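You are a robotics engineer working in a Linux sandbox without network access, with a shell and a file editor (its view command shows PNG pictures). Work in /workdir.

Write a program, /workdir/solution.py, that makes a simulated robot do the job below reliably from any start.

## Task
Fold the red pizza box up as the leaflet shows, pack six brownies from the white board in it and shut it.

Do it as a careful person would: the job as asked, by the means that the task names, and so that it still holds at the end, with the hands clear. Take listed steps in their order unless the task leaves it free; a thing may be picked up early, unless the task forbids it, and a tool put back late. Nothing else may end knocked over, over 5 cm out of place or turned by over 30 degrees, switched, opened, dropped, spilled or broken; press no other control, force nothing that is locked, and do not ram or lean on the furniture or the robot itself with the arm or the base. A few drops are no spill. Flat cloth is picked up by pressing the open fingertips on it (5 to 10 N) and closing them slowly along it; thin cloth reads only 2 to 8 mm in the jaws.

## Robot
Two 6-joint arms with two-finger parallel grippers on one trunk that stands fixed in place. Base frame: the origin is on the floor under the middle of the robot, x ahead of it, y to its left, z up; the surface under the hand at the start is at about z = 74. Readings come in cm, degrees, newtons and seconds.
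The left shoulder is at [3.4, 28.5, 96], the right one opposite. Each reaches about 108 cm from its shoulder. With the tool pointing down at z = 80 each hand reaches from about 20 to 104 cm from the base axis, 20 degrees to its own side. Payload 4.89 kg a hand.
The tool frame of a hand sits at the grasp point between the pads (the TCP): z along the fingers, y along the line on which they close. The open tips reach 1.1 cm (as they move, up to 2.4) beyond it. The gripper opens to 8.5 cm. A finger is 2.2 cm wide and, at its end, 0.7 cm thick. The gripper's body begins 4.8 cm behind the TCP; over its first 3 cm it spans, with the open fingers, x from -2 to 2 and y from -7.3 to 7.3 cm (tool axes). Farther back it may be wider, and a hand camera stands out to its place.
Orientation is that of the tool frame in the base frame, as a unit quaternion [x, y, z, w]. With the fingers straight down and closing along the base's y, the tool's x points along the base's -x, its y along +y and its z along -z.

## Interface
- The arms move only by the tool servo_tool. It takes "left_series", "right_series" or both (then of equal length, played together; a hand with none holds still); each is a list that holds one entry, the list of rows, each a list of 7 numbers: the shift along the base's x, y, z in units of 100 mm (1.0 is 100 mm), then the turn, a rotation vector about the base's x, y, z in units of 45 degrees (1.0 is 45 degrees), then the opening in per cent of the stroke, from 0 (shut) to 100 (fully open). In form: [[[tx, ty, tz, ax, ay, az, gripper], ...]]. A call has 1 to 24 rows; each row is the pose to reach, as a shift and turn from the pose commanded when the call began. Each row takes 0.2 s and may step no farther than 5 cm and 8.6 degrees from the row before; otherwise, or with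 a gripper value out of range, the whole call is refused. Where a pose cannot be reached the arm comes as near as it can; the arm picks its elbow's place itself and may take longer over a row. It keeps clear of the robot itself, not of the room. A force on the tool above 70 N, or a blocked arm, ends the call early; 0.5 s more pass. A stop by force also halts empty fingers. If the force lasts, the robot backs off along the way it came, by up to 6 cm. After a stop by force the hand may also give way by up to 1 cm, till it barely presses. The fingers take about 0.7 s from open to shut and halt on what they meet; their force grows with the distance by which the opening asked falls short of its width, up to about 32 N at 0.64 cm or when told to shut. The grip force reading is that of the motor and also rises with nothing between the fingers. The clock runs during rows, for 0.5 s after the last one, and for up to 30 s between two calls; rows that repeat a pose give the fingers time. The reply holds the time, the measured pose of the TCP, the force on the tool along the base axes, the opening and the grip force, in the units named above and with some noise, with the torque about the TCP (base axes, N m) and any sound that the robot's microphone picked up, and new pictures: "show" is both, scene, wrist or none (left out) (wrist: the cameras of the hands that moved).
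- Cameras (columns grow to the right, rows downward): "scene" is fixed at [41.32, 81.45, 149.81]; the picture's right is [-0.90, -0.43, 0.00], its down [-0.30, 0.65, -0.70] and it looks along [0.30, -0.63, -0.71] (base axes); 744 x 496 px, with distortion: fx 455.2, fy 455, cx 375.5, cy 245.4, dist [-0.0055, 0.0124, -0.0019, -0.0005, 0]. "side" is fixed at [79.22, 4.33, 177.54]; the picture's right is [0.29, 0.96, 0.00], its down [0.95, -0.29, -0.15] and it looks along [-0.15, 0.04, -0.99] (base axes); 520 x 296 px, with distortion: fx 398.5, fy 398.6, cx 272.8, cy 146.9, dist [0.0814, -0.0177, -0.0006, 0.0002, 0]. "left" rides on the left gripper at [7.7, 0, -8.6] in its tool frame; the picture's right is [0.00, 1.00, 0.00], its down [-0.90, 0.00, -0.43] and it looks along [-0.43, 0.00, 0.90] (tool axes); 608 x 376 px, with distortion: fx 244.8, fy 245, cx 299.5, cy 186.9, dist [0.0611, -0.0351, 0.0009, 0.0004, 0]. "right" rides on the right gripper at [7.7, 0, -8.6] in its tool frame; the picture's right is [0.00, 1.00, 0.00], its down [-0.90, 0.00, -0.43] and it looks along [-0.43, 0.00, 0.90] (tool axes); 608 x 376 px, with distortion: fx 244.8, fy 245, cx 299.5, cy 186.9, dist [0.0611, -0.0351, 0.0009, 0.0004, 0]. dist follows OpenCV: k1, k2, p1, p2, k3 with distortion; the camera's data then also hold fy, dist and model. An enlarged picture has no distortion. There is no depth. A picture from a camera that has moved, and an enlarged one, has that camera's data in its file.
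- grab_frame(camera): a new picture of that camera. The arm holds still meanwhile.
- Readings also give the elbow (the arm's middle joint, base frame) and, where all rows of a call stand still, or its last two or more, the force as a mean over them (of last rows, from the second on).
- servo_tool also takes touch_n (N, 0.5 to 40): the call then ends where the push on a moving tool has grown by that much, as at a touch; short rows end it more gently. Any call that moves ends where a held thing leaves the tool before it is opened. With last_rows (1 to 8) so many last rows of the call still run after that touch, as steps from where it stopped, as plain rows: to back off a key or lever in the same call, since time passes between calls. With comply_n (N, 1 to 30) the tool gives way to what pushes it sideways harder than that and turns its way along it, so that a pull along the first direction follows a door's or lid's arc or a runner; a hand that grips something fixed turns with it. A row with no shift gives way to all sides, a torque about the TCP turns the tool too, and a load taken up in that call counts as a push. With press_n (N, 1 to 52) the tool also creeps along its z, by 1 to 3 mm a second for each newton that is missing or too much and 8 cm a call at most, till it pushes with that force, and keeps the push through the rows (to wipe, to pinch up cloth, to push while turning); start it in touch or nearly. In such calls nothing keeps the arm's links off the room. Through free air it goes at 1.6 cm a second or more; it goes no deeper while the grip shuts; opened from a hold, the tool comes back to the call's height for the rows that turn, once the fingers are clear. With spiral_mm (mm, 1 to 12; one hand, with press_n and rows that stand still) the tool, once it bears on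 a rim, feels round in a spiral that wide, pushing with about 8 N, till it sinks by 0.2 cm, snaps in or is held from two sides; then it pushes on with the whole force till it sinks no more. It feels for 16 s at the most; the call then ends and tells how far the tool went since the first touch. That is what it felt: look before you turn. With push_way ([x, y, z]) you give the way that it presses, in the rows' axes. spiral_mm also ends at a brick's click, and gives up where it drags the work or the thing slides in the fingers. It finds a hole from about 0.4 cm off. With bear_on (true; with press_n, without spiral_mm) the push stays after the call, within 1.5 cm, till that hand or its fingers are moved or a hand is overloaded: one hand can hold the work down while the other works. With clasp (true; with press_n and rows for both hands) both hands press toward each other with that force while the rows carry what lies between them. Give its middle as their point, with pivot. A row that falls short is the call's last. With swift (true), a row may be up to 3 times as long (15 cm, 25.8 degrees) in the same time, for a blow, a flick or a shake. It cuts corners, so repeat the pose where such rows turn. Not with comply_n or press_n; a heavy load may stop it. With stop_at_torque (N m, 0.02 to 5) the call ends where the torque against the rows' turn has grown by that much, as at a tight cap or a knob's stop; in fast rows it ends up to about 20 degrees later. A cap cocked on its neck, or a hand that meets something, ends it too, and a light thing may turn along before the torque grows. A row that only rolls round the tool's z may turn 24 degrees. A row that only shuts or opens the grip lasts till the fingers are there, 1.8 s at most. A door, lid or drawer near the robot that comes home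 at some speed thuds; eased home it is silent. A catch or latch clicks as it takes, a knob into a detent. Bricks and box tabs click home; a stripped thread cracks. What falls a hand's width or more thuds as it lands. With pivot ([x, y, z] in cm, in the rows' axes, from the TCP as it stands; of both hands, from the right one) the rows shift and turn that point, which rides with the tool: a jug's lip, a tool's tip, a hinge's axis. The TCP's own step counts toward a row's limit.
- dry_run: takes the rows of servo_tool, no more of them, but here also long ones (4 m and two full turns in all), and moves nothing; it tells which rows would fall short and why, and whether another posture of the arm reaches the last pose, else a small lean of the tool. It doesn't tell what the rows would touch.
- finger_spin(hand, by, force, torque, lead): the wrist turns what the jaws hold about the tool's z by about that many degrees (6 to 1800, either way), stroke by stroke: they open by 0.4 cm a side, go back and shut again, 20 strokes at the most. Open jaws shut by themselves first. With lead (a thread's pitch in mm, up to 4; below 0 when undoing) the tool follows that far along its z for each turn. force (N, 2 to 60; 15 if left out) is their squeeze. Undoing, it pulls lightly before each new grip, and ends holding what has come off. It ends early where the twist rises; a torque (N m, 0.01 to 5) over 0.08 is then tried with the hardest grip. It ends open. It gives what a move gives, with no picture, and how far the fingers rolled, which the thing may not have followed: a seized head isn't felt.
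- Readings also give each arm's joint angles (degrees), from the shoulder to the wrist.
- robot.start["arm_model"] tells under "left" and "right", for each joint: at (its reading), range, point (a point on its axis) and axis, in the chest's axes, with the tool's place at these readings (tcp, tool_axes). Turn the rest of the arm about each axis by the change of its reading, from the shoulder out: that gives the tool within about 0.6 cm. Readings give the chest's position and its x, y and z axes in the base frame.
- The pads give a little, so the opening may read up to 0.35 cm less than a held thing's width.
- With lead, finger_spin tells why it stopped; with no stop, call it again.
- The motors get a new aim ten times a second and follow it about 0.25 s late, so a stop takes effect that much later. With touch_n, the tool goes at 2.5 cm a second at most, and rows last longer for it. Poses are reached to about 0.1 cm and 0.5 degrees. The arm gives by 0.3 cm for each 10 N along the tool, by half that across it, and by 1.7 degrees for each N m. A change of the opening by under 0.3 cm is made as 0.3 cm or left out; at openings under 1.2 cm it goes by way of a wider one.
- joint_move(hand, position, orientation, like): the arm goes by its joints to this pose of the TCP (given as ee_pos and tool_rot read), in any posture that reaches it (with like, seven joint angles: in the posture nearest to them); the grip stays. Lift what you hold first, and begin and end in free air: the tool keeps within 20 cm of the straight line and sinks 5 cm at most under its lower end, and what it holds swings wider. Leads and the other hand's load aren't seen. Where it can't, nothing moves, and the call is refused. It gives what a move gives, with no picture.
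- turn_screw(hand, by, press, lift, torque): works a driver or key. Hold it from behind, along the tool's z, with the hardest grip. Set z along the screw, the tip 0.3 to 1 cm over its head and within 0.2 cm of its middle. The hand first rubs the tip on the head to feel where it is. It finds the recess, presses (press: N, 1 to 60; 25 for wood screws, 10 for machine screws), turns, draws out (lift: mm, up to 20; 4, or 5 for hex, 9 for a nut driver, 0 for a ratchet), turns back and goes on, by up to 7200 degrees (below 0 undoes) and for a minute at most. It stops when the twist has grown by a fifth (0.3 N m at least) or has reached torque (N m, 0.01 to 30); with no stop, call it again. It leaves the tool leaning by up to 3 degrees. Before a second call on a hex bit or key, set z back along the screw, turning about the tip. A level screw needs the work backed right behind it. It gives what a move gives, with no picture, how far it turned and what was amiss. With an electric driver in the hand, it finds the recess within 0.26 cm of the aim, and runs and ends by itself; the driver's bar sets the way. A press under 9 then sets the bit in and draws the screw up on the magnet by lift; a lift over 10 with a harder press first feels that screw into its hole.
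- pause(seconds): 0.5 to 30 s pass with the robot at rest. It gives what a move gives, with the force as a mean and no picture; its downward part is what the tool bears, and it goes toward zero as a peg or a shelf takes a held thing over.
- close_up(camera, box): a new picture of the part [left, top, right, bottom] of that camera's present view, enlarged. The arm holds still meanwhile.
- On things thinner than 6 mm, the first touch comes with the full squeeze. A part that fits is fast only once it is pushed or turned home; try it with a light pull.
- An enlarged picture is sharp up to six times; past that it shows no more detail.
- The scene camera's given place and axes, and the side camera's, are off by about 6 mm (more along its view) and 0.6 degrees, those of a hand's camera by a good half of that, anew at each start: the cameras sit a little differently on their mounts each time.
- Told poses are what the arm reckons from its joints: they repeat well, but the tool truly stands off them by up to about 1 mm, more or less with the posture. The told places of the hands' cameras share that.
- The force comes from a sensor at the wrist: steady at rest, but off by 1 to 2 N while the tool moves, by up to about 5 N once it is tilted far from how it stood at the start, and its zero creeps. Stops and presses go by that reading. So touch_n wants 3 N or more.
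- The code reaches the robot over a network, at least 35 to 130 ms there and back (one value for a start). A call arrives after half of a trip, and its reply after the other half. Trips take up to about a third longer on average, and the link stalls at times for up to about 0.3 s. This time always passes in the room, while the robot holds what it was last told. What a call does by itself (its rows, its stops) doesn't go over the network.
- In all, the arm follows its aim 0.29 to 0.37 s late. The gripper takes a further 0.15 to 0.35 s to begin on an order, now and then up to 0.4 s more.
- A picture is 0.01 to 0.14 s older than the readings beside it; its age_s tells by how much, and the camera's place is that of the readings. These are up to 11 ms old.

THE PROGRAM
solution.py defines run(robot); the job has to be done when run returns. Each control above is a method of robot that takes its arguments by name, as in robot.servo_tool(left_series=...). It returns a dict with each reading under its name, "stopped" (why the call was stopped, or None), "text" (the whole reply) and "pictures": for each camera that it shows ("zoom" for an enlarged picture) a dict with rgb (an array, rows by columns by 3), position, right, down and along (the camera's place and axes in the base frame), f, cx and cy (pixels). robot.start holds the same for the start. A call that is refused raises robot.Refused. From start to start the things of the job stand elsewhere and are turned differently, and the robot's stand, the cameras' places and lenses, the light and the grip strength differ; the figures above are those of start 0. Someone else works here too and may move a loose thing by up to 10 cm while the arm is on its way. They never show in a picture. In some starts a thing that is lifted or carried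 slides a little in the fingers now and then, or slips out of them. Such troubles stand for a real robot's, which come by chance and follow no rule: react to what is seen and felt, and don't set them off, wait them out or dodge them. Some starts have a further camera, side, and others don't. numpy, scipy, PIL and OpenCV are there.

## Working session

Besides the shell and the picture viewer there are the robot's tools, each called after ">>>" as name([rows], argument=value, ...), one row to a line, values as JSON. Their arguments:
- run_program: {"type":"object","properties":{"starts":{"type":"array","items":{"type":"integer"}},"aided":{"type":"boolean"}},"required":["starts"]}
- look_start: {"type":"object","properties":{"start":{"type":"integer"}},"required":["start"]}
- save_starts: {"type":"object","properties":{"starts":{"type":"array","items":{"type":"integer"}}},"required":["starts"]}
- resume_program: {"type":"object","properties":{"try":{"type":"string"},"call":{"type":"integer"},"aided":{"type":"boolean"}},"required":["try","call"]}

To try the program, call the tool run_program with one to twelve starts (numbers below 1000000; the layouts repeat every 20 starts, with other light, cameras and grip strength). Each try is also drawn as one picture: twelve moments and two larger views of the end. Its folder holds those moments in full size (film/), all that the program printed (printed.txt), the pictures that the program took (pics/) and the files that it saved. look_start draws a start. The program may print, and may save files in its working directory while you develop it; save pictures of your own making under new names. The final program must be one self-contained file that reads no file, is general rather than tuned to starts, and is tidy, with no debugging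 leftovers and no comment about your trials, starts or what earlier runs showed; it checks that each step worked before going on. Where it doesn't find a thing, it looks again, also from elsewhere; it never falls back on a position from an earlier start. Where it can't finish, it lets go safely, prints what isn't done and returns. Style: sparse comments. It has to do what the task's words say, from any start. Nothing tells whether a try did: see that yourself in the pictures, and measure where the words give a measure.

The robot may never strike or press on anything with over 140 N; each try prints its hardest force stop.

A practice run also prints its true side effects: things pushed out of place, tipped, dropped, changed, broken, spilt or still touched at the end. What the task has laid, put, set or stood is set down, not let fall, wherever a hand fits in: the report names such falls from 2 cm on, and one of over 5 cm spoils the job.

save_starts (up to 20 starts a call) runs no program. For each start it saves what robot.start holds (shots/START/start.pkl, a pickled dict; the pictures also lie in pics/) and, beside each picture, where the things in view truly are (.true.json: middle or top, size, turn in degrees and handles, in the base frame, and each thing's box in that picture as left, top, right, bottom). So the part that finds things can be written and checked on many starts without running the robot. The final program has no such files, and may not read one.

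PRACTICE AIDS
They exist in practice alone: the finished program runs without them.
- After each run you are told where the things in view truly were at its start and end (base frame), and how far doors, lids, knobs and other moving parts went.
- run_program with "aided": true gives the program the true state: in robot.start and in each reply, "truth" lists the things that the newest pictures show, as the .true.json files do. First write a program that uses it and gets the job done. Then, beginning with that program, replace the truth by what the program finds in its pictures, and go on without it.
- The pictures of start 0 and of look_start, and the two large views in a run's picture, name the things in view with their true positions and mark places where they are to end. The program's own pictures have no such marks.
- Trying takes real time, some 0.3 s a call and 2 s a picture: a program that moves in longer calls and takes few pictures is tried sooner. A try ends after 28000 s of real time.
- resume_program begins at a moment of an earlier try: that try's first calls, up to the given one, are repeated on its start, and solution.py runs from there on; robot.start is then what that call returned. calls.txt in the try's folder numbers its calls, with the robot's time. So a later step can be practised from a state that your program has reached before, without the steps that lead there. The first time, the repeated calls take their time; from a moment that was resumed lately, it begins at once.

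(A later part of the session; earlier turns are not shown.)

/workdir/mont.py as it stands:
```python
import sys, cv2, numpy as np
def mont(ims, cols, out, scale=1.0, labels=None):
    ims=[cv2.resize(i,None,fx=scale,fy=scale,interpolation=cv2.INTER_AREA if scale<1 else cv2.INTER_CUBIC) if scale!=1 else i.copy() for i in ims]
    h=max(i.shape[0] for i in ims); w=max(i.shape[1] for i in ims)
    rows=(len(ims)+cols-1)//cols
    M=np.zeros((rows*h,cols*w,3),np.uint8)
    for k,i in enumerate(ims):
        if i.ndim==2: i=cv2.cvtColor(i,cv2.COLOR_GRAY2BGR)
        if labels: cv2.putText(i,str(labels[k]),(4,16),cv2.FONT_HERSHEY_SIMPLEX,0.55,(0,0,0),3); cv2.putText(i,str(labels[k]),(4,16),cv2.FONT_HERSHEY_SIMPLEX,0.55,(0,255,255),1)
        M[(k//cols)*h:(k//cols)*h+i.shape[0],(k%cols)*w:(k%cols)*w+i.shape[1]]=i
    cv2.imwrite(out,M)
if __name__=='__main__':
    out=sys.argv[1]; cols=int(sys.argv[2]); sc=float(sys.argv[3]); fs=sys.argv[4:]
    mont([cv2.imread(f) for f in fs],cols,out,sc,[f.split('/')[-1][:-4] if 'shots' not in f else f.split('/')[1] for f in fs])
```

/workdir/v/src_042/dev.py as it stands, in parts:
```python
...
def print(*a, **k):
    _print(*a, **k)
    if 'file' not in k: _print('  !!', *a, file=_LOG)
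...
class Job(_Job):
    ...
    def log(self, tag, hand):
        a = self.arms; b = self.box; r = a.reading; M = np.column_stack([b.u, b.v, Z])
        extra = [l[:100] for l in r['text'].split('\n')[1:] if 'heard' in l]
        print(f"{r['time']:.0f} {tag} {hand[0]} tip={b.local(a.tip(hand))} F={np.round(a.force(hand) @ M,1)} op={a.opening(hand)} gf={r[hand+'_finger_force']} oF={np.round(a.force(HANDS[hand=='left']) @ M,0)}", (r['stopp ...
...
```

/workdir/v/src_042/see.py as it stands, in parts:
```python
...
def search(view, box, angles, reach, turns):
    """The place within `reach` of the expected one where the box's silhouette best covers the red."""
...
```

```bash
cd /workdir; for s in 0 2 3 4 5 6 11 13 14; do echo == $s; grep -E "pinched r|bearing|pressed l|lid down" runs/042_start$s/log.txt | tail -n +2| cut -c1-130; tail -4 runs/042_start$s/log.txt | grep -E "look#" | cut -c1-200; done
```

```text
== 0
255 pinched r tip=[-4.93 -9.72  2.76] F=[ 1.1 -1.9  9.5] op=1.88 gf=21.1 oF=[-1.  3.  1.] 
258 pinched r tip=[-4.97 -9.79  2.32] F=[ 0.5 -2.   3.1] op=0.92 gf=31.1 oF=[ 0.  2. -0.] 
260 bearing r tip=[-4.97 -9.77  2.27] F=[-5.  -5.9 24.1] op=0.92 gf=30.0 oF=[ 0.  2. -0.] 
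264 pressed l tip=[ 6.06 -9.56  5.03] F=[-15.2   7.3  51.4] op=0.0 gf=21.8 oF=[ 1. -5. 23.]  heard: click, click
574 lid down l tip=[-0.02 -2.24  5.1 ] F=[-0.4 -0.1  3.6] op=0.0 gf=22.1 oF=[ 0. -3. -1.] 
576 pressed l tip=[ 0.01 -2.27  4.77] F=[-2.4  1.2 12.3] op=0.0 gf=21.4 oF=[ 0. -3. -1.] 
589 look#70 l [63.15  9.57] -1.0 q=86/109=0.79 d=0.07 err=[ 0.15 -0.03] 0.0 
== 2
212 pinched r tip=[-4.89 -9.8   2.68] F=[-0.2 -1.  14. ] op=2.23 gf=27.2 oF=[-1.  1.  0.] 
214 pinched r tip=[-4.95 -9.94  2.24] F=[-0.2 -1.1  4.3] op=0.99 gf=21.3 oF=[-0.  0.  1.] 
217 bearing r tip=[-4.94 -9.91  2.18] F=[-3.4 -3.6 23.4] op=0.93 gf=28.4 oF=[-0.  0.  1.] 
220 pressed l tip=[ 6.01 -9.6   4.94] F=[-13.8   7.9  52.7] op=0.0 gf=20.9 oF=[ 0. -7. 23.]  heard: click, click
516 lid down l tip=[ 0.   -2.26  5.05] F=[ 0.  -0.8  4.4] op=0.0 gf=20.7 oF=[ 1.  1. -0.] 
517 pressed l tip=[-0.02 -2.26  4.79] F=[-2.6  0.8 13.5] op=0.0 gf=20.8 oF=[ 1.  1. -0.] 
530 look#66 l [48.59  2.62] -1.2 q=88/112=0.79 d=0.07 err=[0.29 0.02] -0.2 
== 3
215 pinched r tip=[-4.92 -9.64  3.04] F=[-1.3  1.7 20.5] op=2.56 gf=29.1 oF=[1. 0. 1.] 
218 pinched r tip=[-4.88 -9.94  2.5 ] F=[ 2.1 -2.5 11.2] op=1.12 gf=20.7 oF=[ 0. -0.  0.] 
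220 bearing r tip=[-4.89 -9.92  2.4 ] F=[-2.4 -6.  25.1] op=0.92 gf=38.2 oF=[ 0. -0.  0.] 
224 pressed l tip=[ 5.96 -9.68  5.24] F=[-12.    5.6  51.1] op=0.0 gf=28.1 oF=[ 0. -8. 23.] 
226 pressed l tip=[ 6.02 -9.64  5.05] F=[-11.5   4.2  49.2] op=0.0 gf=28.2 oF=[ 1. -5. 24.]  heard: click, click
529 lid down l tip=[-0.01 -2.26  5.08] F=[-0.2 -1.   4.1] op=0.0 gf=28.5 oF=[-1.  1. -1.] 
531 pressed l tip=[-0.02 -2.28  4.83] F=[-3.  -0.  12.5] op=0.0 gf=27.7 oF=[-1.  1. -2.] 
544 look#68 l [52.9  6. ] -2.1 q=88/112=0.79 d=0.07 err=[ 0.2 -0. ] -0.1 
== 4
214 pinched r tip=[-4.83 -9.83  2.71] F=[-0.  -2.2 13.1] op=1.88 gf=29.0 oF=[-1. -0.  0.] 
217 pinched r tip=[-4.87 -9.86  2.34] F=[-0.3 -1.7  5. ] op=0.92 gf=34.8 oF=[-0. -0.  0.] 
219 bearing r tip=[-4.87 -9.85  2.31] F=[-5.5 -6.  25.8] op=0.92 gf=35.0 oF=[-1. -0.  0.] 
222 pressed l tip=[ 6.   -9.65  4.99] F=[-13.2   3.9  49.5] op=0.0 gf=25.0 oF=[-2. -6. 24.]  heard: click, click
526 lid down l tip=[-0.08 -2.21  5.93] F=[0.3 0.5 1.1] op=0.0 gf=24.6 oF=[-2.  2.  1.] stopped in row 8 (left hand): the force on 
528 pressed l tip=[-0.08 -2.24  5.77] F=[-3.2  0.9 12.1] op=0.0 gf=25.0 oF=[-2.  2.  1.] 
541 look#69 l [63.51  4.43] -2.0 q=94/112=0.84 d=0.07 err=[ 0.31 -0.07] -0.0 lid=92/86
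== 5
241 pinched r tip=[-4.84 -9.75  3.15] F=[-1.1  0.3 19.4] op=2.59 gf=27.6 oF=[ 2. -0. -0.] 
243 pinched r tip=[-4.83 -9.96  2.66] F=[ 1.6 -4.1 10.3] op=1.52 gf=19.4 oF=[ 1. -0.  1.] 
245 bearing r tip=[ -4.83 -10.01   2.43] F=[-1.9 -8.8 24.9] op=0.93 gf=27.8 oF=[ 1. -0.  1.] 
249 pressed l tip=[ 6.   -9.63  4.94] F=[-14.5   7.3  50.2] op=0.0 gf=24.8 oF=[ 1. -9. 24.]  heard: click, click
568 lid down l tip=[-0.01 -2.25  5.05] F=[-0.8 -0.   3.5] op=0.0 gf=24.5 oF=[ 1. -1.  0.] 
570 pressed l tip=[-0.   -2.24  4.79] F=[-2.5  1.  11.2] op=0.0 gf=24.8 oF=[ 1. -1.  0.] 
583 look#73 l [63.09  1.67] -2.3 q=87/112=0.78 d=0.07 err=[ 0.29 -0.13] -0.3 
== 6
221 pinched r tip=[-4.88 -9.81  2.78] F=[-2.1 -2.4 14. ] op=2.04 gf=27.1 oF=[-2.  0.  2.] 
224 pinched r tip=[-4.94 -9.87  2.41] F=[-1.2 -3.7  7.1] op=1.05 gf=20.9 oF=[-1.  0.  1.] 
226 bearing r tip=[-4.92 -9.88  2.33] F=[-4.4 -8.4 23.9] op=0.93 gf=29.7 oF=[-1.  0.  1.] 
230 pressed l tip=[ 6.03 -9.64  4.92] F=[-11.4   3.7  51.1] op=0.0 gf=21.5 oF=[ 1. -6. 24.]  heard: click, click
540 lid down l tip=[-0.03 -2.23  5.06] F=[-0.4 -0.3  3.7] op=0.0 gf=21.1 oF=[ 0. -1. -0.] 
542 pressed l tip=[-0.01 -2.22  4.73] F=[-1.5  0.9 10.8] op=0.0 gf=20.8 oF=[ 0. -1. -1.] 
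555 look#69 l [53.18  9.41] -1.7 q=89/112=0.79 d=0.07 err=[0.28 0.01] 0.3 
== 11
212 pinched r tip=[-4.91 -9.79  3.13] F=[-2.2 -2.  17.1] op=2.4 gf=24.4 oF=[-0.  0.  0.] 
252 pinched r tip=[-4.97 -9.61  2.73] F=[-3.6  2.4  7.2] op=4.84 gf=28.2 oF=[ 0.  1. 22.] 
253 pinched r tip=[-4.86 -9.7   2.7 ] F=[-1.3 -0.3  8.5] op=4.8 gf=26.1 oF=[-0.  0.  0.] 
255 bearing r tip=[-4.86 -9.65  2.63] F=[-5.4 -0.7 24.5] op=4.75 gf=31.7 oF=[-0.  0.  0.] 
295 pinched r tip=[-5.01 -9.92  2.7 ] F=[-0.2 -3.7 10.1] op=1.51 gf=17.1 oF=[-0.  0. -0.] 
297 pinched r tip=[-5.01 -9.96  2.49] F=[ 0.3 -2.2  7.4] op=0.92 gf=23.1 oF=[0. 0. 0.] 
299 bearing r tip=[-5.01 -9.94  2.45] F=[-3.4 -6.2 26. ] op=0.92 gf=23.0 oF=[ 0. -0.  0.] 
303 pressed l tip=[ 5.99 -9.65  4.83] F=[-15.7   4.5  52.7] op=0.0 gf=23.0 oF=[-0. -6. 24.]  heard: click, click
598 lid down l tip=[-0.07 -2.3   5.12] F=[-0.2 -0.6  3.3] op=0.0 gf=23.0 oF=[-1.  0.  1.] 
600 pressed l tip=[-0.05 -2.29  4.66] F=[-2.4 -0.  12.7] op=0.0 gf=22.9 oF=[-1.  0.  1.] 
613 look#73 l [63.21 13.27] -1.5 q=90/112=0.80 d=0.07 err=[0.21 0.07] 0.5 
== 13
237 pinched r tip=[-4.88 -9.72  2.9 ] F=[-3.   1.2 17.6] op=2.55 gf=27.8 oF=[ 1. -1. -3.] 
239 pinched r tip=[-4.9  -9.89  2.37] F=[-0.4 -2.8  7.8] op=1.2 gf=19.7 oF=[ 0. -1. -1.] 
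241 bearing r tip=[-4.89 -9.94  2.24] F=[-3.7 -6.4 23.3] op=0.92 gf=33.6 oF=[ 0. -1. -1.] 
245 pressed l tip=[ 5.96 -9.67  5.01] F=[-12.9   7.9  50.2] op=0.0 gf=23.8 oF=[-2. -8. 24.]  heard: click, click
723 look#123 r [48.07  1.83] -0.6 q=77/98=0.79 d=0.04 err=[0.17 0.03] 0.4 
== 14
254 pinched r tip=[-4.91 -9.6   3.04] F=[-3.3  0.2 17.3] op=2.67 gf=21.5 oF=[ 2.  2. -2.] 
257 pinched r tip=[-4.86 -9.83  2.69] F=[ 0.3 -2.5 10.8] op=1.59 gf=18.3 oF=[ 1.  1. -0.] 
259 bearing r tip=[-4.81 -9.94  2.37] F=[-1.2 -9.5 22.9] op=0.93 gf=21.0 oF=[ 1.  1. -0.] 
263 pressed l tip=[ 5.97 -9.6   4.96] F=[-13.6   4.6  51.3] op=0.0 gf=19.0 oF=[ 0. -7. 24.]  heard: click, click
560 lid down l tip=[-0.   -2.23  5.01] F=[1.5 0.1 3.6] op=0.0 gf=19.0 oF=[ 0. -1.  1.] 
562 pressed l tip=[-0.01 -2.23  4.79] F=[-1.2  1.  13.4] op=0.0 gf=18.3 oF=[ 0. -1.  1.] 
574 look#70 l [46.86 13.09] -1.7 q=87/112=0.78 d=0.07 err=[ 0.16 -0.01] -0.7 
```

```bash
cd /workdir; for s in 0 2 3 4 5 6 13 14; do echo == $s; grep -E "roll r|taken|roll l|\] roll|\] pinched" runs/042_start$s/log.txt | cut -c1-130; done; python3 mont.py /tmp/m.png 4 0.6 runs/042_start14/s01*.jpg runs/042_start14/s02*.jpg runs/042_start14/s03*.jpg runs/042_start14/s04*.jpg runs/042_start11/s0[1-8]*.jpg
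```

```text
== 0
237 roll r tip=[-3.45 -7.14  6.95] F=[-1.  -0.7  9.8] op=0.0 gf=22.0 oF=[-2.  3. 36.] 
242 taken l tip=[ 5.05 -5.74  6.94] F=[-4.1  7.5 19. ] op=0.0 gf=22.3 oF=[-0. -1.  1.] 
    [1] taken: inner=71 top=8 NFE=95 front=89 FFE=96 FW=75 NW=75 FBE=91 ([63.0, 19.6, 74.1], 0.0, 0)
249 roll l tip=[ 5.46 -7.14  4.69] F=[ 0.9 18.9 35.7] op=0.0 gf=22.1 oF=[-1. -6. -1.] 
    [2] roll: NFE=99 inner=95 FFE=100 top=8 front=92 FW=82 NW=82 FBE=91 ([64.1, 18.6, 74.1], -8.0, 0)
    [3] pinched: NFE=90 top=56 inner=123 front=91 FFE=90 NW=88 FW=88 NBE=92 ([62.7, 19.9, 74.2], 1.0, 0)
== 2
196 roll r tip=[-3.43 -7.24  7.01] F=[ 0.1  2.3 11.7] op=0.0 gf=21.0 oF=[ 0.  1. 35.] 
201 taken l tip=[ 5.03 -5.77  6.89] F=[-5.5  5.6 19.4] op=0.0 gf=21.2 oF=[ 2.  1. -1.] 
    [1] taken: inner=75 top=5 NFE=94 front=88 FFE=95 FW=75 NW=75 FBE=92 ([48.2, 13.3, 74.1], 0.0, 0)
207 roll l tip=[ 5.18 -7.65  3.33] F=[1.2 3.5 9.8] op=0.0 gf=24.8 oF=[ 0. -3. -1.] 
    [2] roll: NFE=90 inner=108 FFE=90 front=90 top=13 FW=82 NW=82 FBE=92 ([49.4, 12.3, 74.1], -8.0, 0)
    [3] pinched: NFE=90 top=56 inner=123 front=91 FFE=90 NW=88 FW=88 FBE=92 ([48.1, 13.2, 74.2], 1.0, 0)
== 3
199 roll r tip=[-3.49 -7.19  7.03] F=[-2.3  0.7 10.3] op=0.0 gf=27.9 oF=[ 1.  1. 36.] 
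204 taken l tip=[ 5.01 -5.81  6.99] F=[-5.4  5.3 21.2] op=0.0 gf=27.8 oF=[-0.  0. -1.] 
    [1] taken: inner=74 top=6 NFE=93 front=88 FFE=94 FW=75 NW=76 FBE=90 ([52.8, 16.5, 74.1], 0.0, 0)
210 roll l tip=[ 5.18 -7.52  3.42] F=[ 1.9  7.  11.7] op=0.0 gf=28.2 oF=[-2. -2.  0.] 
    [2] roll: NFE=90 inner=108 FFE=90 front=89 top=15 FW=82 NW=82 FBE=90 ([53.9, 15.7, 74.1], -7.0, 0)
    [3] pinched: NFE=90 top=52 inner=124 front=91 FFE=90 NW=87 FW=87 FBE=90 ([52.7, 16.3, 74.2], 0.0, 0)
== 4
197 roll r tip=[-3.48 -7.18  7.03] F=[-2.7  0.9 13. ] op=0.0 gf=24.9 oF=[-1.  1. 35.] 
203 taken l tip=[ 5.04 -5.82  6.98] F=[-4.   3.9 20.7] op=0.0 gf=25.2 oF=[-1.  1.  1.] 
    [1] taken: inner=74 top=6 NFE=94 front=88 FFE=94 FW=75 NW=75 FBE=92 ([62.9, 14.7, 74.1], 0.0, 0)
209 roll l tip=[ 5.11 -7.56  3.34] F=[-1.6  6.  10.1] op=0.0 gf=25.2 oF=[-1. -1.  1.] 
    [2] roll: NFE=90 inner=108 FFE=90 front=89 top=14 FW=82 NW=82 FBE=92 ([64.0, 13.9, 74.1], -8.0, 0)
    [3] pinched: NFE=90 top=57 inner=122 front=91 FFE=90 NW=88 FW=88 FBE=92 ([62.9, 14.6, 74.2], 0.0, 0)
== 5
224 roll r tip=[-3.54 -7.19  7.04] F=[-2.1 -0.4 12.8] op=0.0 gf=25.0 oF=[ 1.  3. 34.] 
230 taken l tip=[ 5.11 -5.89  6.91] F=[ 0.7  3.7 16.5] op=0.0 gf=25.4 oF=[-0. -0.  0.] 
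    [1] taken: inner=75 top=5 NFE=90 front=86 FFE=92 FW=75 NW=76 FBE=92 ([62.9, 12.3, 74.1], 0.0, 0)
236 roll l tip=[ 5.11 -7.6   3.41] F=[3.  5.  8.5] op=0.0 gf=28.2 oF=[-1. -2.  1.] 
    [2] roll: NFE=90 inner=107 FFE=90 front=90 top=13 FW=82 NW=82 FBE=92 ([64.3, 11.4, 74.1], -11.0, 0)
    [3] pinched: NFE=90 top=42 inner=124 front=90 FFE=90 NW=87 FW=87 FBE=92 ([62.8, 12.0, 74.1], 0.0, 0)
== 6
204 roll r tip=[-3.51 -7.14  7.03] F=[-1.7 -0.3 11. ] op=0.0 gf=20.9 oF=[-1.  3. 36.] 
209 taken l tip=[ 5.03 -5.86  6.86] F=[-5.6  5.6 21.8] op=0.0 gf=21.4 oF=[-0. -1. -1.] 
    [1] taken: inner=75 top=6 NFE=94 front=88 FFE=94 FW=75 NW=76 FBE=92 ([52.7, 19.8, 74.1], 0.0, 0)
216 roll l tip=[ 5.13 -7.54  3.36] F=[-1.2  6.3 11.5] op=0.0 gf=21.5 oF=[-1. -3. -0.] 
    [2] roll: NFE=90 inner=108 FFE=90 front=89 top=15 FW=82 NW=82 FBE=92 ([53.8, 19.0, 74.1], -7.0, 0)
    [3] pinched: NFE=90 top=53 inner=123 front=91 FFE=90 NW=87 FW=87 NBE=91 ([52.6, 19.7, 74.1], 1.0, 0)
== 13
222 roll r tip=[-3.57 -7.13  6.92] F=[-0.4 -0.4  9.7] op=0.0 gf=23.2 oF=[-0.  1. 36.] 
226 taken l tip=[ 5.09 -5.86  6.7 ] F=[ 0.4  2.7 12.1] op=0.0 gf=24.2 oF=[-0. -1. -1.] 
    [1] taken: inner=72 top=7 NFE=99 front=92 FFE=100 FW=76 NW=76 FBE=92 ([48.0, 11.2, 74.1], 0.0, 0)
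233 roll l tip=[ 5.4  -7.09  4.7 ] F=[ 0.9 17.7 38.8] op=0.0 gf=24.3 oF=[-1. -7. -2.] 
    [2] roll: NFE=98 inner=96 FFE=99 front=92 top=6 NW=81 FW=82 FBE=92 ([49.1, 10.6, 74.1], -7.0, 0)
    [3] pinched: NFE=90 top=50 inner=124 front=91 FFE=90 NW=87 FW=87 NBE=90 ([47.9, 11.5, 74.2], 1.0, 0)
== 14
207 roll r tip=[-3.47 -7.27  6.94] F=[-1.3 -0.3 12.2] op=0.0 gf=18.9 oF=[ 2.  2. 36.] 
212 taken l tip=[ 5.1  -5.85  6.68] F=[ 1.5  5.6 15. ] op=0.0 gf=19.3 oF=[-0. -1.  2.] 
    [1] taken: inner=68 top=10 NFE=105 front=94 FFE=106 FW=75 NW=76 FBE=90 ([46.2, 23.0, 74.1], 0.0, 0)
239 roll r tip=[-3.56 -7.15  7.07] F=[-1.2  1.  13.7] op=0.0 gf=18.6 oF=[ 2. -4. 29.] 
244 taken l tip=[ 5.05 -5.74  6.75] F=[ 0.2  6.3 16.7] op=0.0 gf=19.1 oF=[-0. -0.  2.] 
    [2] taken: inner=76 top=4 NFE=93 front=89 FFE=96 FW=75 NW=76 FBE=90 ([47.3, 24.8, 74.1], -6.0, 0)
250 roll l tip=[ 5.15 -7.46  3.39] F=[2.7 8.4 8.5] op=0.0 gf=18.6 oF=[-2. -3.  1.] 
    [3] roll: NFE=90 inner=108 FFE=90 front=90 top=13 FW=82 NW=82 FBE=90 ([48.4, 24.0, 74.1], -14.0, 0)
    [4] pinched: NFE=90 top=38 inner=124 front=90 FFE=90 NW=87 FW=87 FBE=90 ([47.4, 24.6, 74.1], -7.0, 0)
```

View /tmp/m.png

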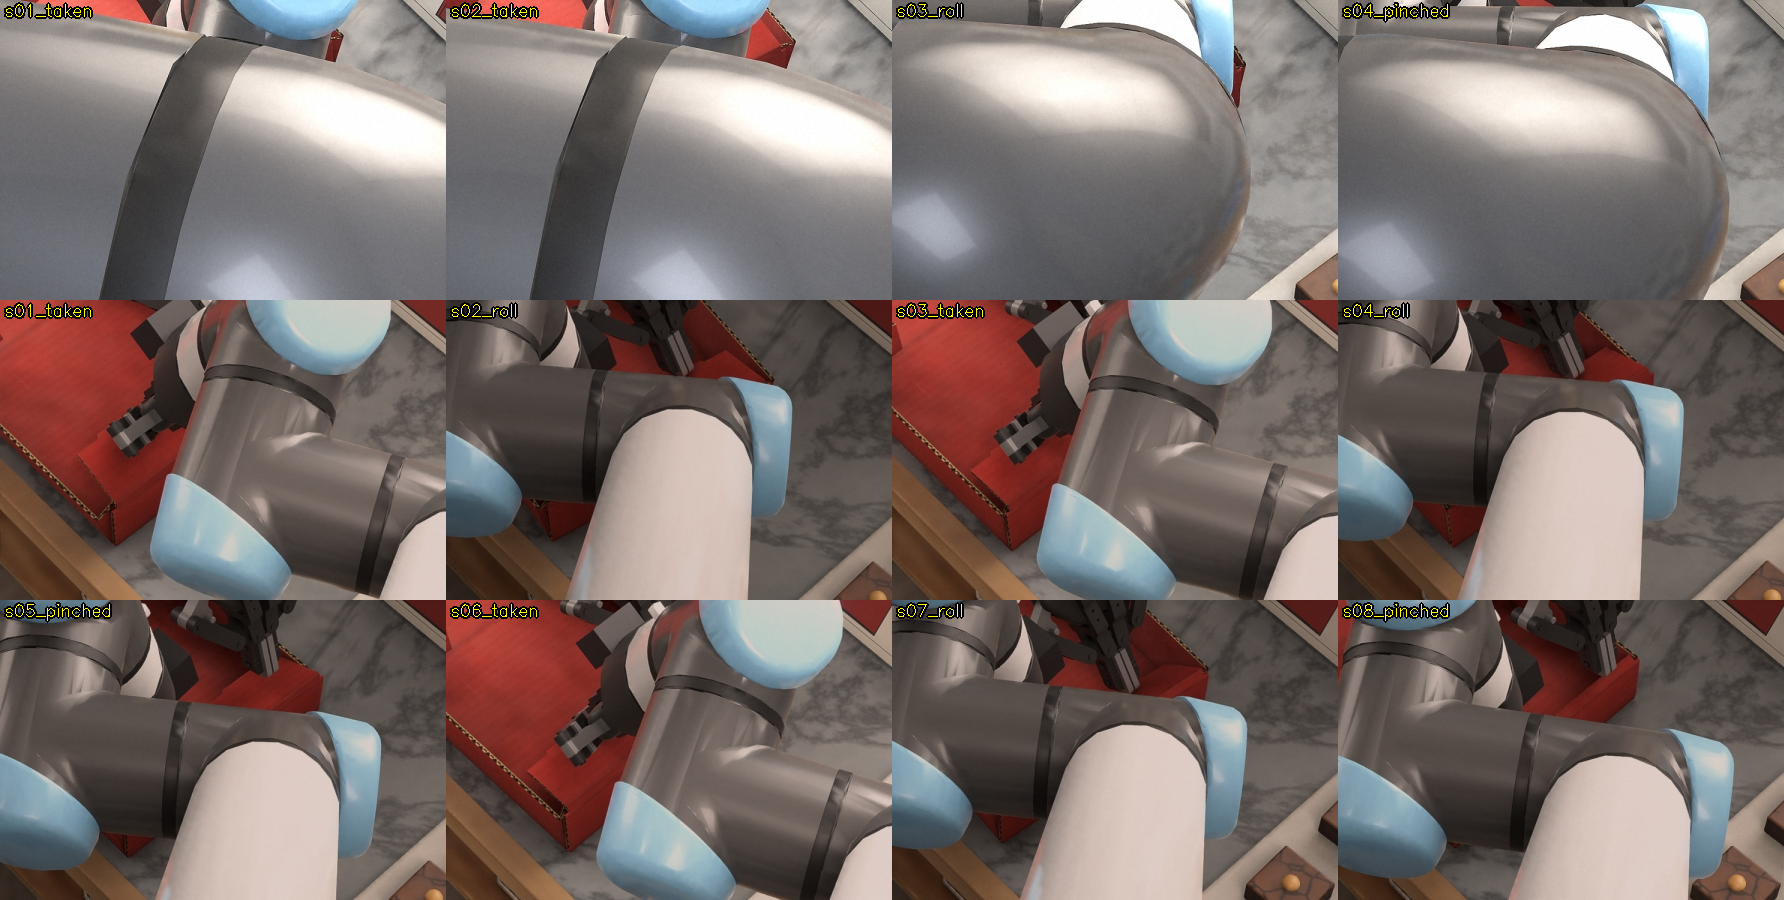

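```bash
cd /workdir; python3 - <<'E'
import re,glob
for f in sorted(glob.glob('runs/04[012]_start*/log.txt')):
    L=open(f).read().split('\n'); out=[]
    for i,l in enumerate(L):
        if l.strip().startswith('felt'):
            w=l.split(); nxt=L[i+1]
            m=re.search(r'F=\[(.*?)\]',nxt)
            out.append(f"{float(w[1]):+.2f}/{w[2]}"+('!' if '!!' in nxt else ''))
    if out: print(f[5:17],*out)
E
sed -n 1,200p runs/042_start14/calls.txt | awk '$2>80 && $2<92'
```

```text
040_start0/l -0.75/15 -0.31/15 -0.79/15
040_start1/l -0.72/15 -0.45/15 -0.76/15
040_start11/ -0.90/15 -0.62/15 -0.55/15
040_start13/ -0.60/15 -0.46/15 -2.80/15! -0.34/15
040_start14/ -0.82/15 -0.42/15 -0.75/15
040_start18/ -0.43/0 -0.39/15! -0.70/15
041_start0/l -0.77/15 -0.35/15 -0.78/15 -1.19/15 -0.59/15 -0.31/15
041_start1/l -0.64/15 -0.43/15 -0.70/15 -0.78/7 -0.71/15 -0.40/15
041_start11/ -0.72/15 -0.63/15 -0.55/15
041_start12/ -0.73/15 -0.47/15 -0.78/15 -1.05/15 -0.69/15 -0.51/15
041_start13/ -0.52/15 -0.48/15 -0.50/15 -0.84/8 -0.69/15 -0.42/15
041_start14/ -0.88/15 -0.38/15 -0.70/15
041_start18/ -0.43/0 -0.47/15 -0.69/15 -0.53/-5 -0.67/15 -0.44/15
041_start2/l -1.36/15! -0.47/15 -0.56/15 -0.58/15
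041_start20/ -0.76/15 -0.34/15 -1.58/15! -0.44/15 -0.97/15 -0.55/15 -0.50/15
041_start7/l -2.01/15! -0.46/15 -0.58/15 -0.43/15 -0.98/13 -0.84/15 -0.45/15
041_start8/l -0.68/15 -0.46/15 -0.57/15 -0.56/-1 -0.72/15 -0.63/15
042_start0/l -0.71/15 -0.34/15 -0.77/15 -0.97/15 -0.63/15 -0.35/15
042_start11/ -0.65/15 -0.62/15 -0.51/15 -1.11/15 -0.92/15 -0.43/15
042_start13/ -0.47/15 -0.52/15 -0.56/15 -0.82/9 -0.78/15 -0.43/15
042_start14/ -0.84/15 -0.37/15! -0.82/15 -0.59/-3 -0.72/15 -0.57/15
042_start2/l -0.52/15 -0.56/15 -0.69/15 -0.71/7 -0.81/15 -0.34/15
042_start3/l -0.74/15 -0.36/15 -0.67/15 -0.83/13 -0.61/15 -0.45/15
042_start4/l -0.65/15 -0.64/15 -0.74/15 -0.76/15 -0.86/15 -0.37/15
042_start5/l -0.78/15 -0.49/15 -4.52/15! -0.68/15 -0.79/15 -0.82/15 -0.32/15
042_start6/l -0.65/15 -0.51/15 -0.72/15 -0.87/10 -0.67/15 -0.46/15
54 83.0 s servo_tool
55 85.5 s servo_tool
56 86.6 s servo_tool
57 88.1 s servo_tool
58 89.3 s servo_tool
59 91.2 s servo_tool
60 91.3 s grab_frame
```

```bash
cd /workdir && cat b.sh && wc -l src/*.py && cat src/core.py
```

```text
#!/bin/bash
cd /workdir; cat src/core.py $(ls src/see.py 2>/dev/null) src/fold.py $(ls src/fold2.py 2>/dev/null) src/dev.py src/$1.py > solution.py; python3 -m py_compile solution.py; date
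  184 src/core.py
   63 src/dev.py
   31 src/e1.py
   25 src/e2.py
   25 src/e3.py
   35 src/e4.py
   38 src/e5.py
   31 src/e6.py
   31 src/e7.py
  796 src/fold.py
    1 src/m0.py
   69 src/m1.py
   13 src/m2.py
   49 src/m3.py
   18 src/p1.py
   68 src/rig0.py
  314 src/see.py
 1791 total
import re
from collections import namedtuple

import cv2
import numpy as np
from scipy.spatial.transform import Rotation

X, Y, Z = np.eye(3)
HANDS = ('left', 'right')
STROKE = 8.5
PAD = 0.68          # thickness of a finger's end
CARD = 0.3


class Failed(Exception):
    pass


def turn(axis, degrees):
    axis = np.asarray(axis, float)
    return Rotation.from_rotvec(axis / np.linalg.norm(axis) * degrees, degrees=True)


def cosd(a):
    return np.cos(np.radians(a))


def sind(a):
    return np.sin(np.radians(a))


def upright(closing, toward=None, lean=0.0):
    """Fingers down, closing along a level direction, the hand leaning toward another."""
    q = Rotation.from_matrix(np.column_stack([np.cross(closing, -Z), closing, -Z]))
    return turn(np.cross(Z, toward), lean) * q if lean else q


def tip_reach(opening):
    """How far the fingertips stand beyond the TCP."""
    return np.sqrt(5.7 ** 2 - (opening / 2 - 0.55) ** 2) - 3.28


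def pose(point, q, opening=0.0, side=0.0):
    """The pose that puts the fingertips' end, `side` cm along the closing line, at a point."""
    return np.asarray(point) - q.apply([0, side, tip_reach(opening)]), q, opening


def steps(start, end, step=4.5, angle=8.2):
    (p0, q0, _), (p1, q1, opening) = start, end
    swing = (q1 * q0.inv()).as_rotvec(degrees=True)
    n = int(max(np.linalg.norm(p1 - p0) / step, np.linalg.norm(swing) / angle)) + 1
    return [(p0 + (p1 - p0) * k / n, Rotation.from_rotvec(swing * k / n, degrees=True) * q0, opening)
            for k in range(1, n + 1)]


class Arms:
    """Absolute poses (position, rotation, opening) on top of the robot's relative rows."""

    def __init__(self, robot):
        self.robot, self.reading = robot, robot.start
        self.aim = {h: (*self.unloaded(h), min(self.opening(h), STROKE)) for h in HANDS}
        self.unsure = set(HANDS)
        self.carrying, self.clicks = False, 0

    def measured(self, hand):
        return (np.array(self.reading[hand + '_ee_pos'], float),
                Rotation.from_quat(self.reading[hand + '_tool_rot']))

    def unloaded(self, hand):
        """The pose that the arm is told: the measured one less what it gives under its load."""
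        (p, q), force = self.measured(hand), self.force(hand)
        if np.linalg.norm(force) < 4:
            return p, q
        along = q.apply(Z)
        twist = Rotation.from_rotvec(-1.7 * np.array(self.reading[hand + '_torque']), degrees=True)
        return p - 0.015 * (force + (force @ along) * along), twist * q

    def opening(self, hand):
        return self.reading[hand + '_opening']

    def force(self, hand):
        return np.array(self.reading[hand + '_force'], float)

    def tip(self, hand, side=0.0):
        p, q = self.measured(hand)
        return p + q.apply([0, side, tip_reach(self.aim[hand][2])])

    def route(self, hand, poses, step=4.5):
        rows, last = [], self.aim[hand]
        for target in poses:
            rows += steps(last, target, step)
            last = target
        return rows

    def play(self, paths, **options):
        """Runs rows for one hand or both; tells whether a touch ended them."""
        while paths:
            done, series, ends = min(24, max(map(len, paths.values()))), {}, {}
            for hand, rows in paths.items():
                part = [rows[min(k, len(rows) - 1)] for k in range(done)]
                p0, q0, _ = self.aim[hand]
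                series[hand + '_series'] = [[
                    [*map(float, (p - p0) / 10), *map(float, (q * q0.inv()).as_rotvec(degrees=True) / 45),
                     float(np.clip(opening / STROKE * 100, 0, 100))] for p, q, opening in part]]
                ends[hand] = part[-1]
            self.reading = self.robot.servo_tool(**series, **options)
            self.clicks += sum(line.count('click') for line in self.reading['text'].splitlines() if 'heard' in line)
            stopped = self.reading['stopped']
            self.aim.update(ends)
            if stopped or 'press_n' in options:
                self.unsure.update(HANDS if stopped else ends)
            self.catch_up(ends)
            if stopped and 'left the tool' in stopped and not self.carrying:
                # empty fingers that slide off the card are reported like this too
                row = re.search(r'row (\d+)', stopped)
                done = int(row.group(1)) - 1 if row else 0
            elif stopped and 'touch_n' in options and 'left the tool' not in stopped:
                return True
            elif stopped:
                raise Failed(stopped)
            if done >= max(map(len, paths.values())):
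                break
            paths = {hand: self.route(hand, rows[min(done, len(rows) - 1):]) for hand, rows in paths.items()}
        return False

    def catch_up(self, moved):
        """Takes over where the arms are really told to be, after a stop, a press or a pose out of reach."""
        for hand in HANDS:
            free = np.linalg.norm(self.force(hand)) < 4
            short = hand in moved and free and np.linalg.norm(self.measured(hand)[0] - self.aim[hand][0]) > 0.45
            if short and hand not in self.unsure:
                self.wait(0.5)
                short = np.linalg.norm(self.measured(hand)[0] - self.aim[hand][0]) > 0.45
                note('SHORT' if short else 'late', hand, self.reading['time'], self.measured(hand)[0] - self.aim[hand][0], self.aim[hand][0])
            if short or hand in self.unsure:
                self.aim[hand] = (*self.unloaded(hand), self.aim[hand][2])
            if free:
                self.unsure.discard(hand)

    def together(self, *stations):
        """Both hands go through these pairs of poses, in step."""
        paths, last = {hand: [] for hand in HANDS}, self.aim
        for station in stations:
            parts = {hand: steps(last[hand], station[hand]) for hand in HANDS}
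            count = max(map(len, parts.values()))
            for hand in HANDS:
                paths[hand] += parts[hand] + parts[hand][-1:] * (count - len(parts[hand]))
            last = station
        self.play(paths)

    def grip(self, hand, opening):
        self.play({hand: [(*self.aim[hand][:2], opening)]})

    def press(self, hand, newtons, rows, **options):
        self.play({hand: [self.aim[hand]] * rows}, press_n=newtons, push_way=[0, 0, -1], **options)

    def move(self, hand, *poses, step=4.5, **options):
        return self.play({hand: self.route(hand, poses, step)}, **options)

    def shifted(self, hand, by):
        p, q, opening = self.aim[hand]
        return p + by, q, opening

    def wait(self, seconds):
        self.reading = self.robot.pause(seconds=seconds)


class Frame:
    """The box: origin under the middle of its floor, u across it, v toward the lid."""

    def __init__(self, x, y, yaw, z):
        self.origin, self.yaw = np.array([x, y, z], float), yaw
        self.u, self.v = turn(Z, yaw).apply([X, Y])

    def at(self, u, v, z=0.0):
        return self.origin + u * self.u + v * self.v + z * Z

    def local(self, point):
        return (np.asarray(point) - self.origin) @ np.column_stack([self.u, self.v, Z])


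    def apart(self, other):
        """How far the corners of the floor lie from those of another frame, at most."""
        return max(np.linalg.norm(self.at(u, v) - other.at(u, v)) for u in (-10, 10) for v in (-10, 10))
```

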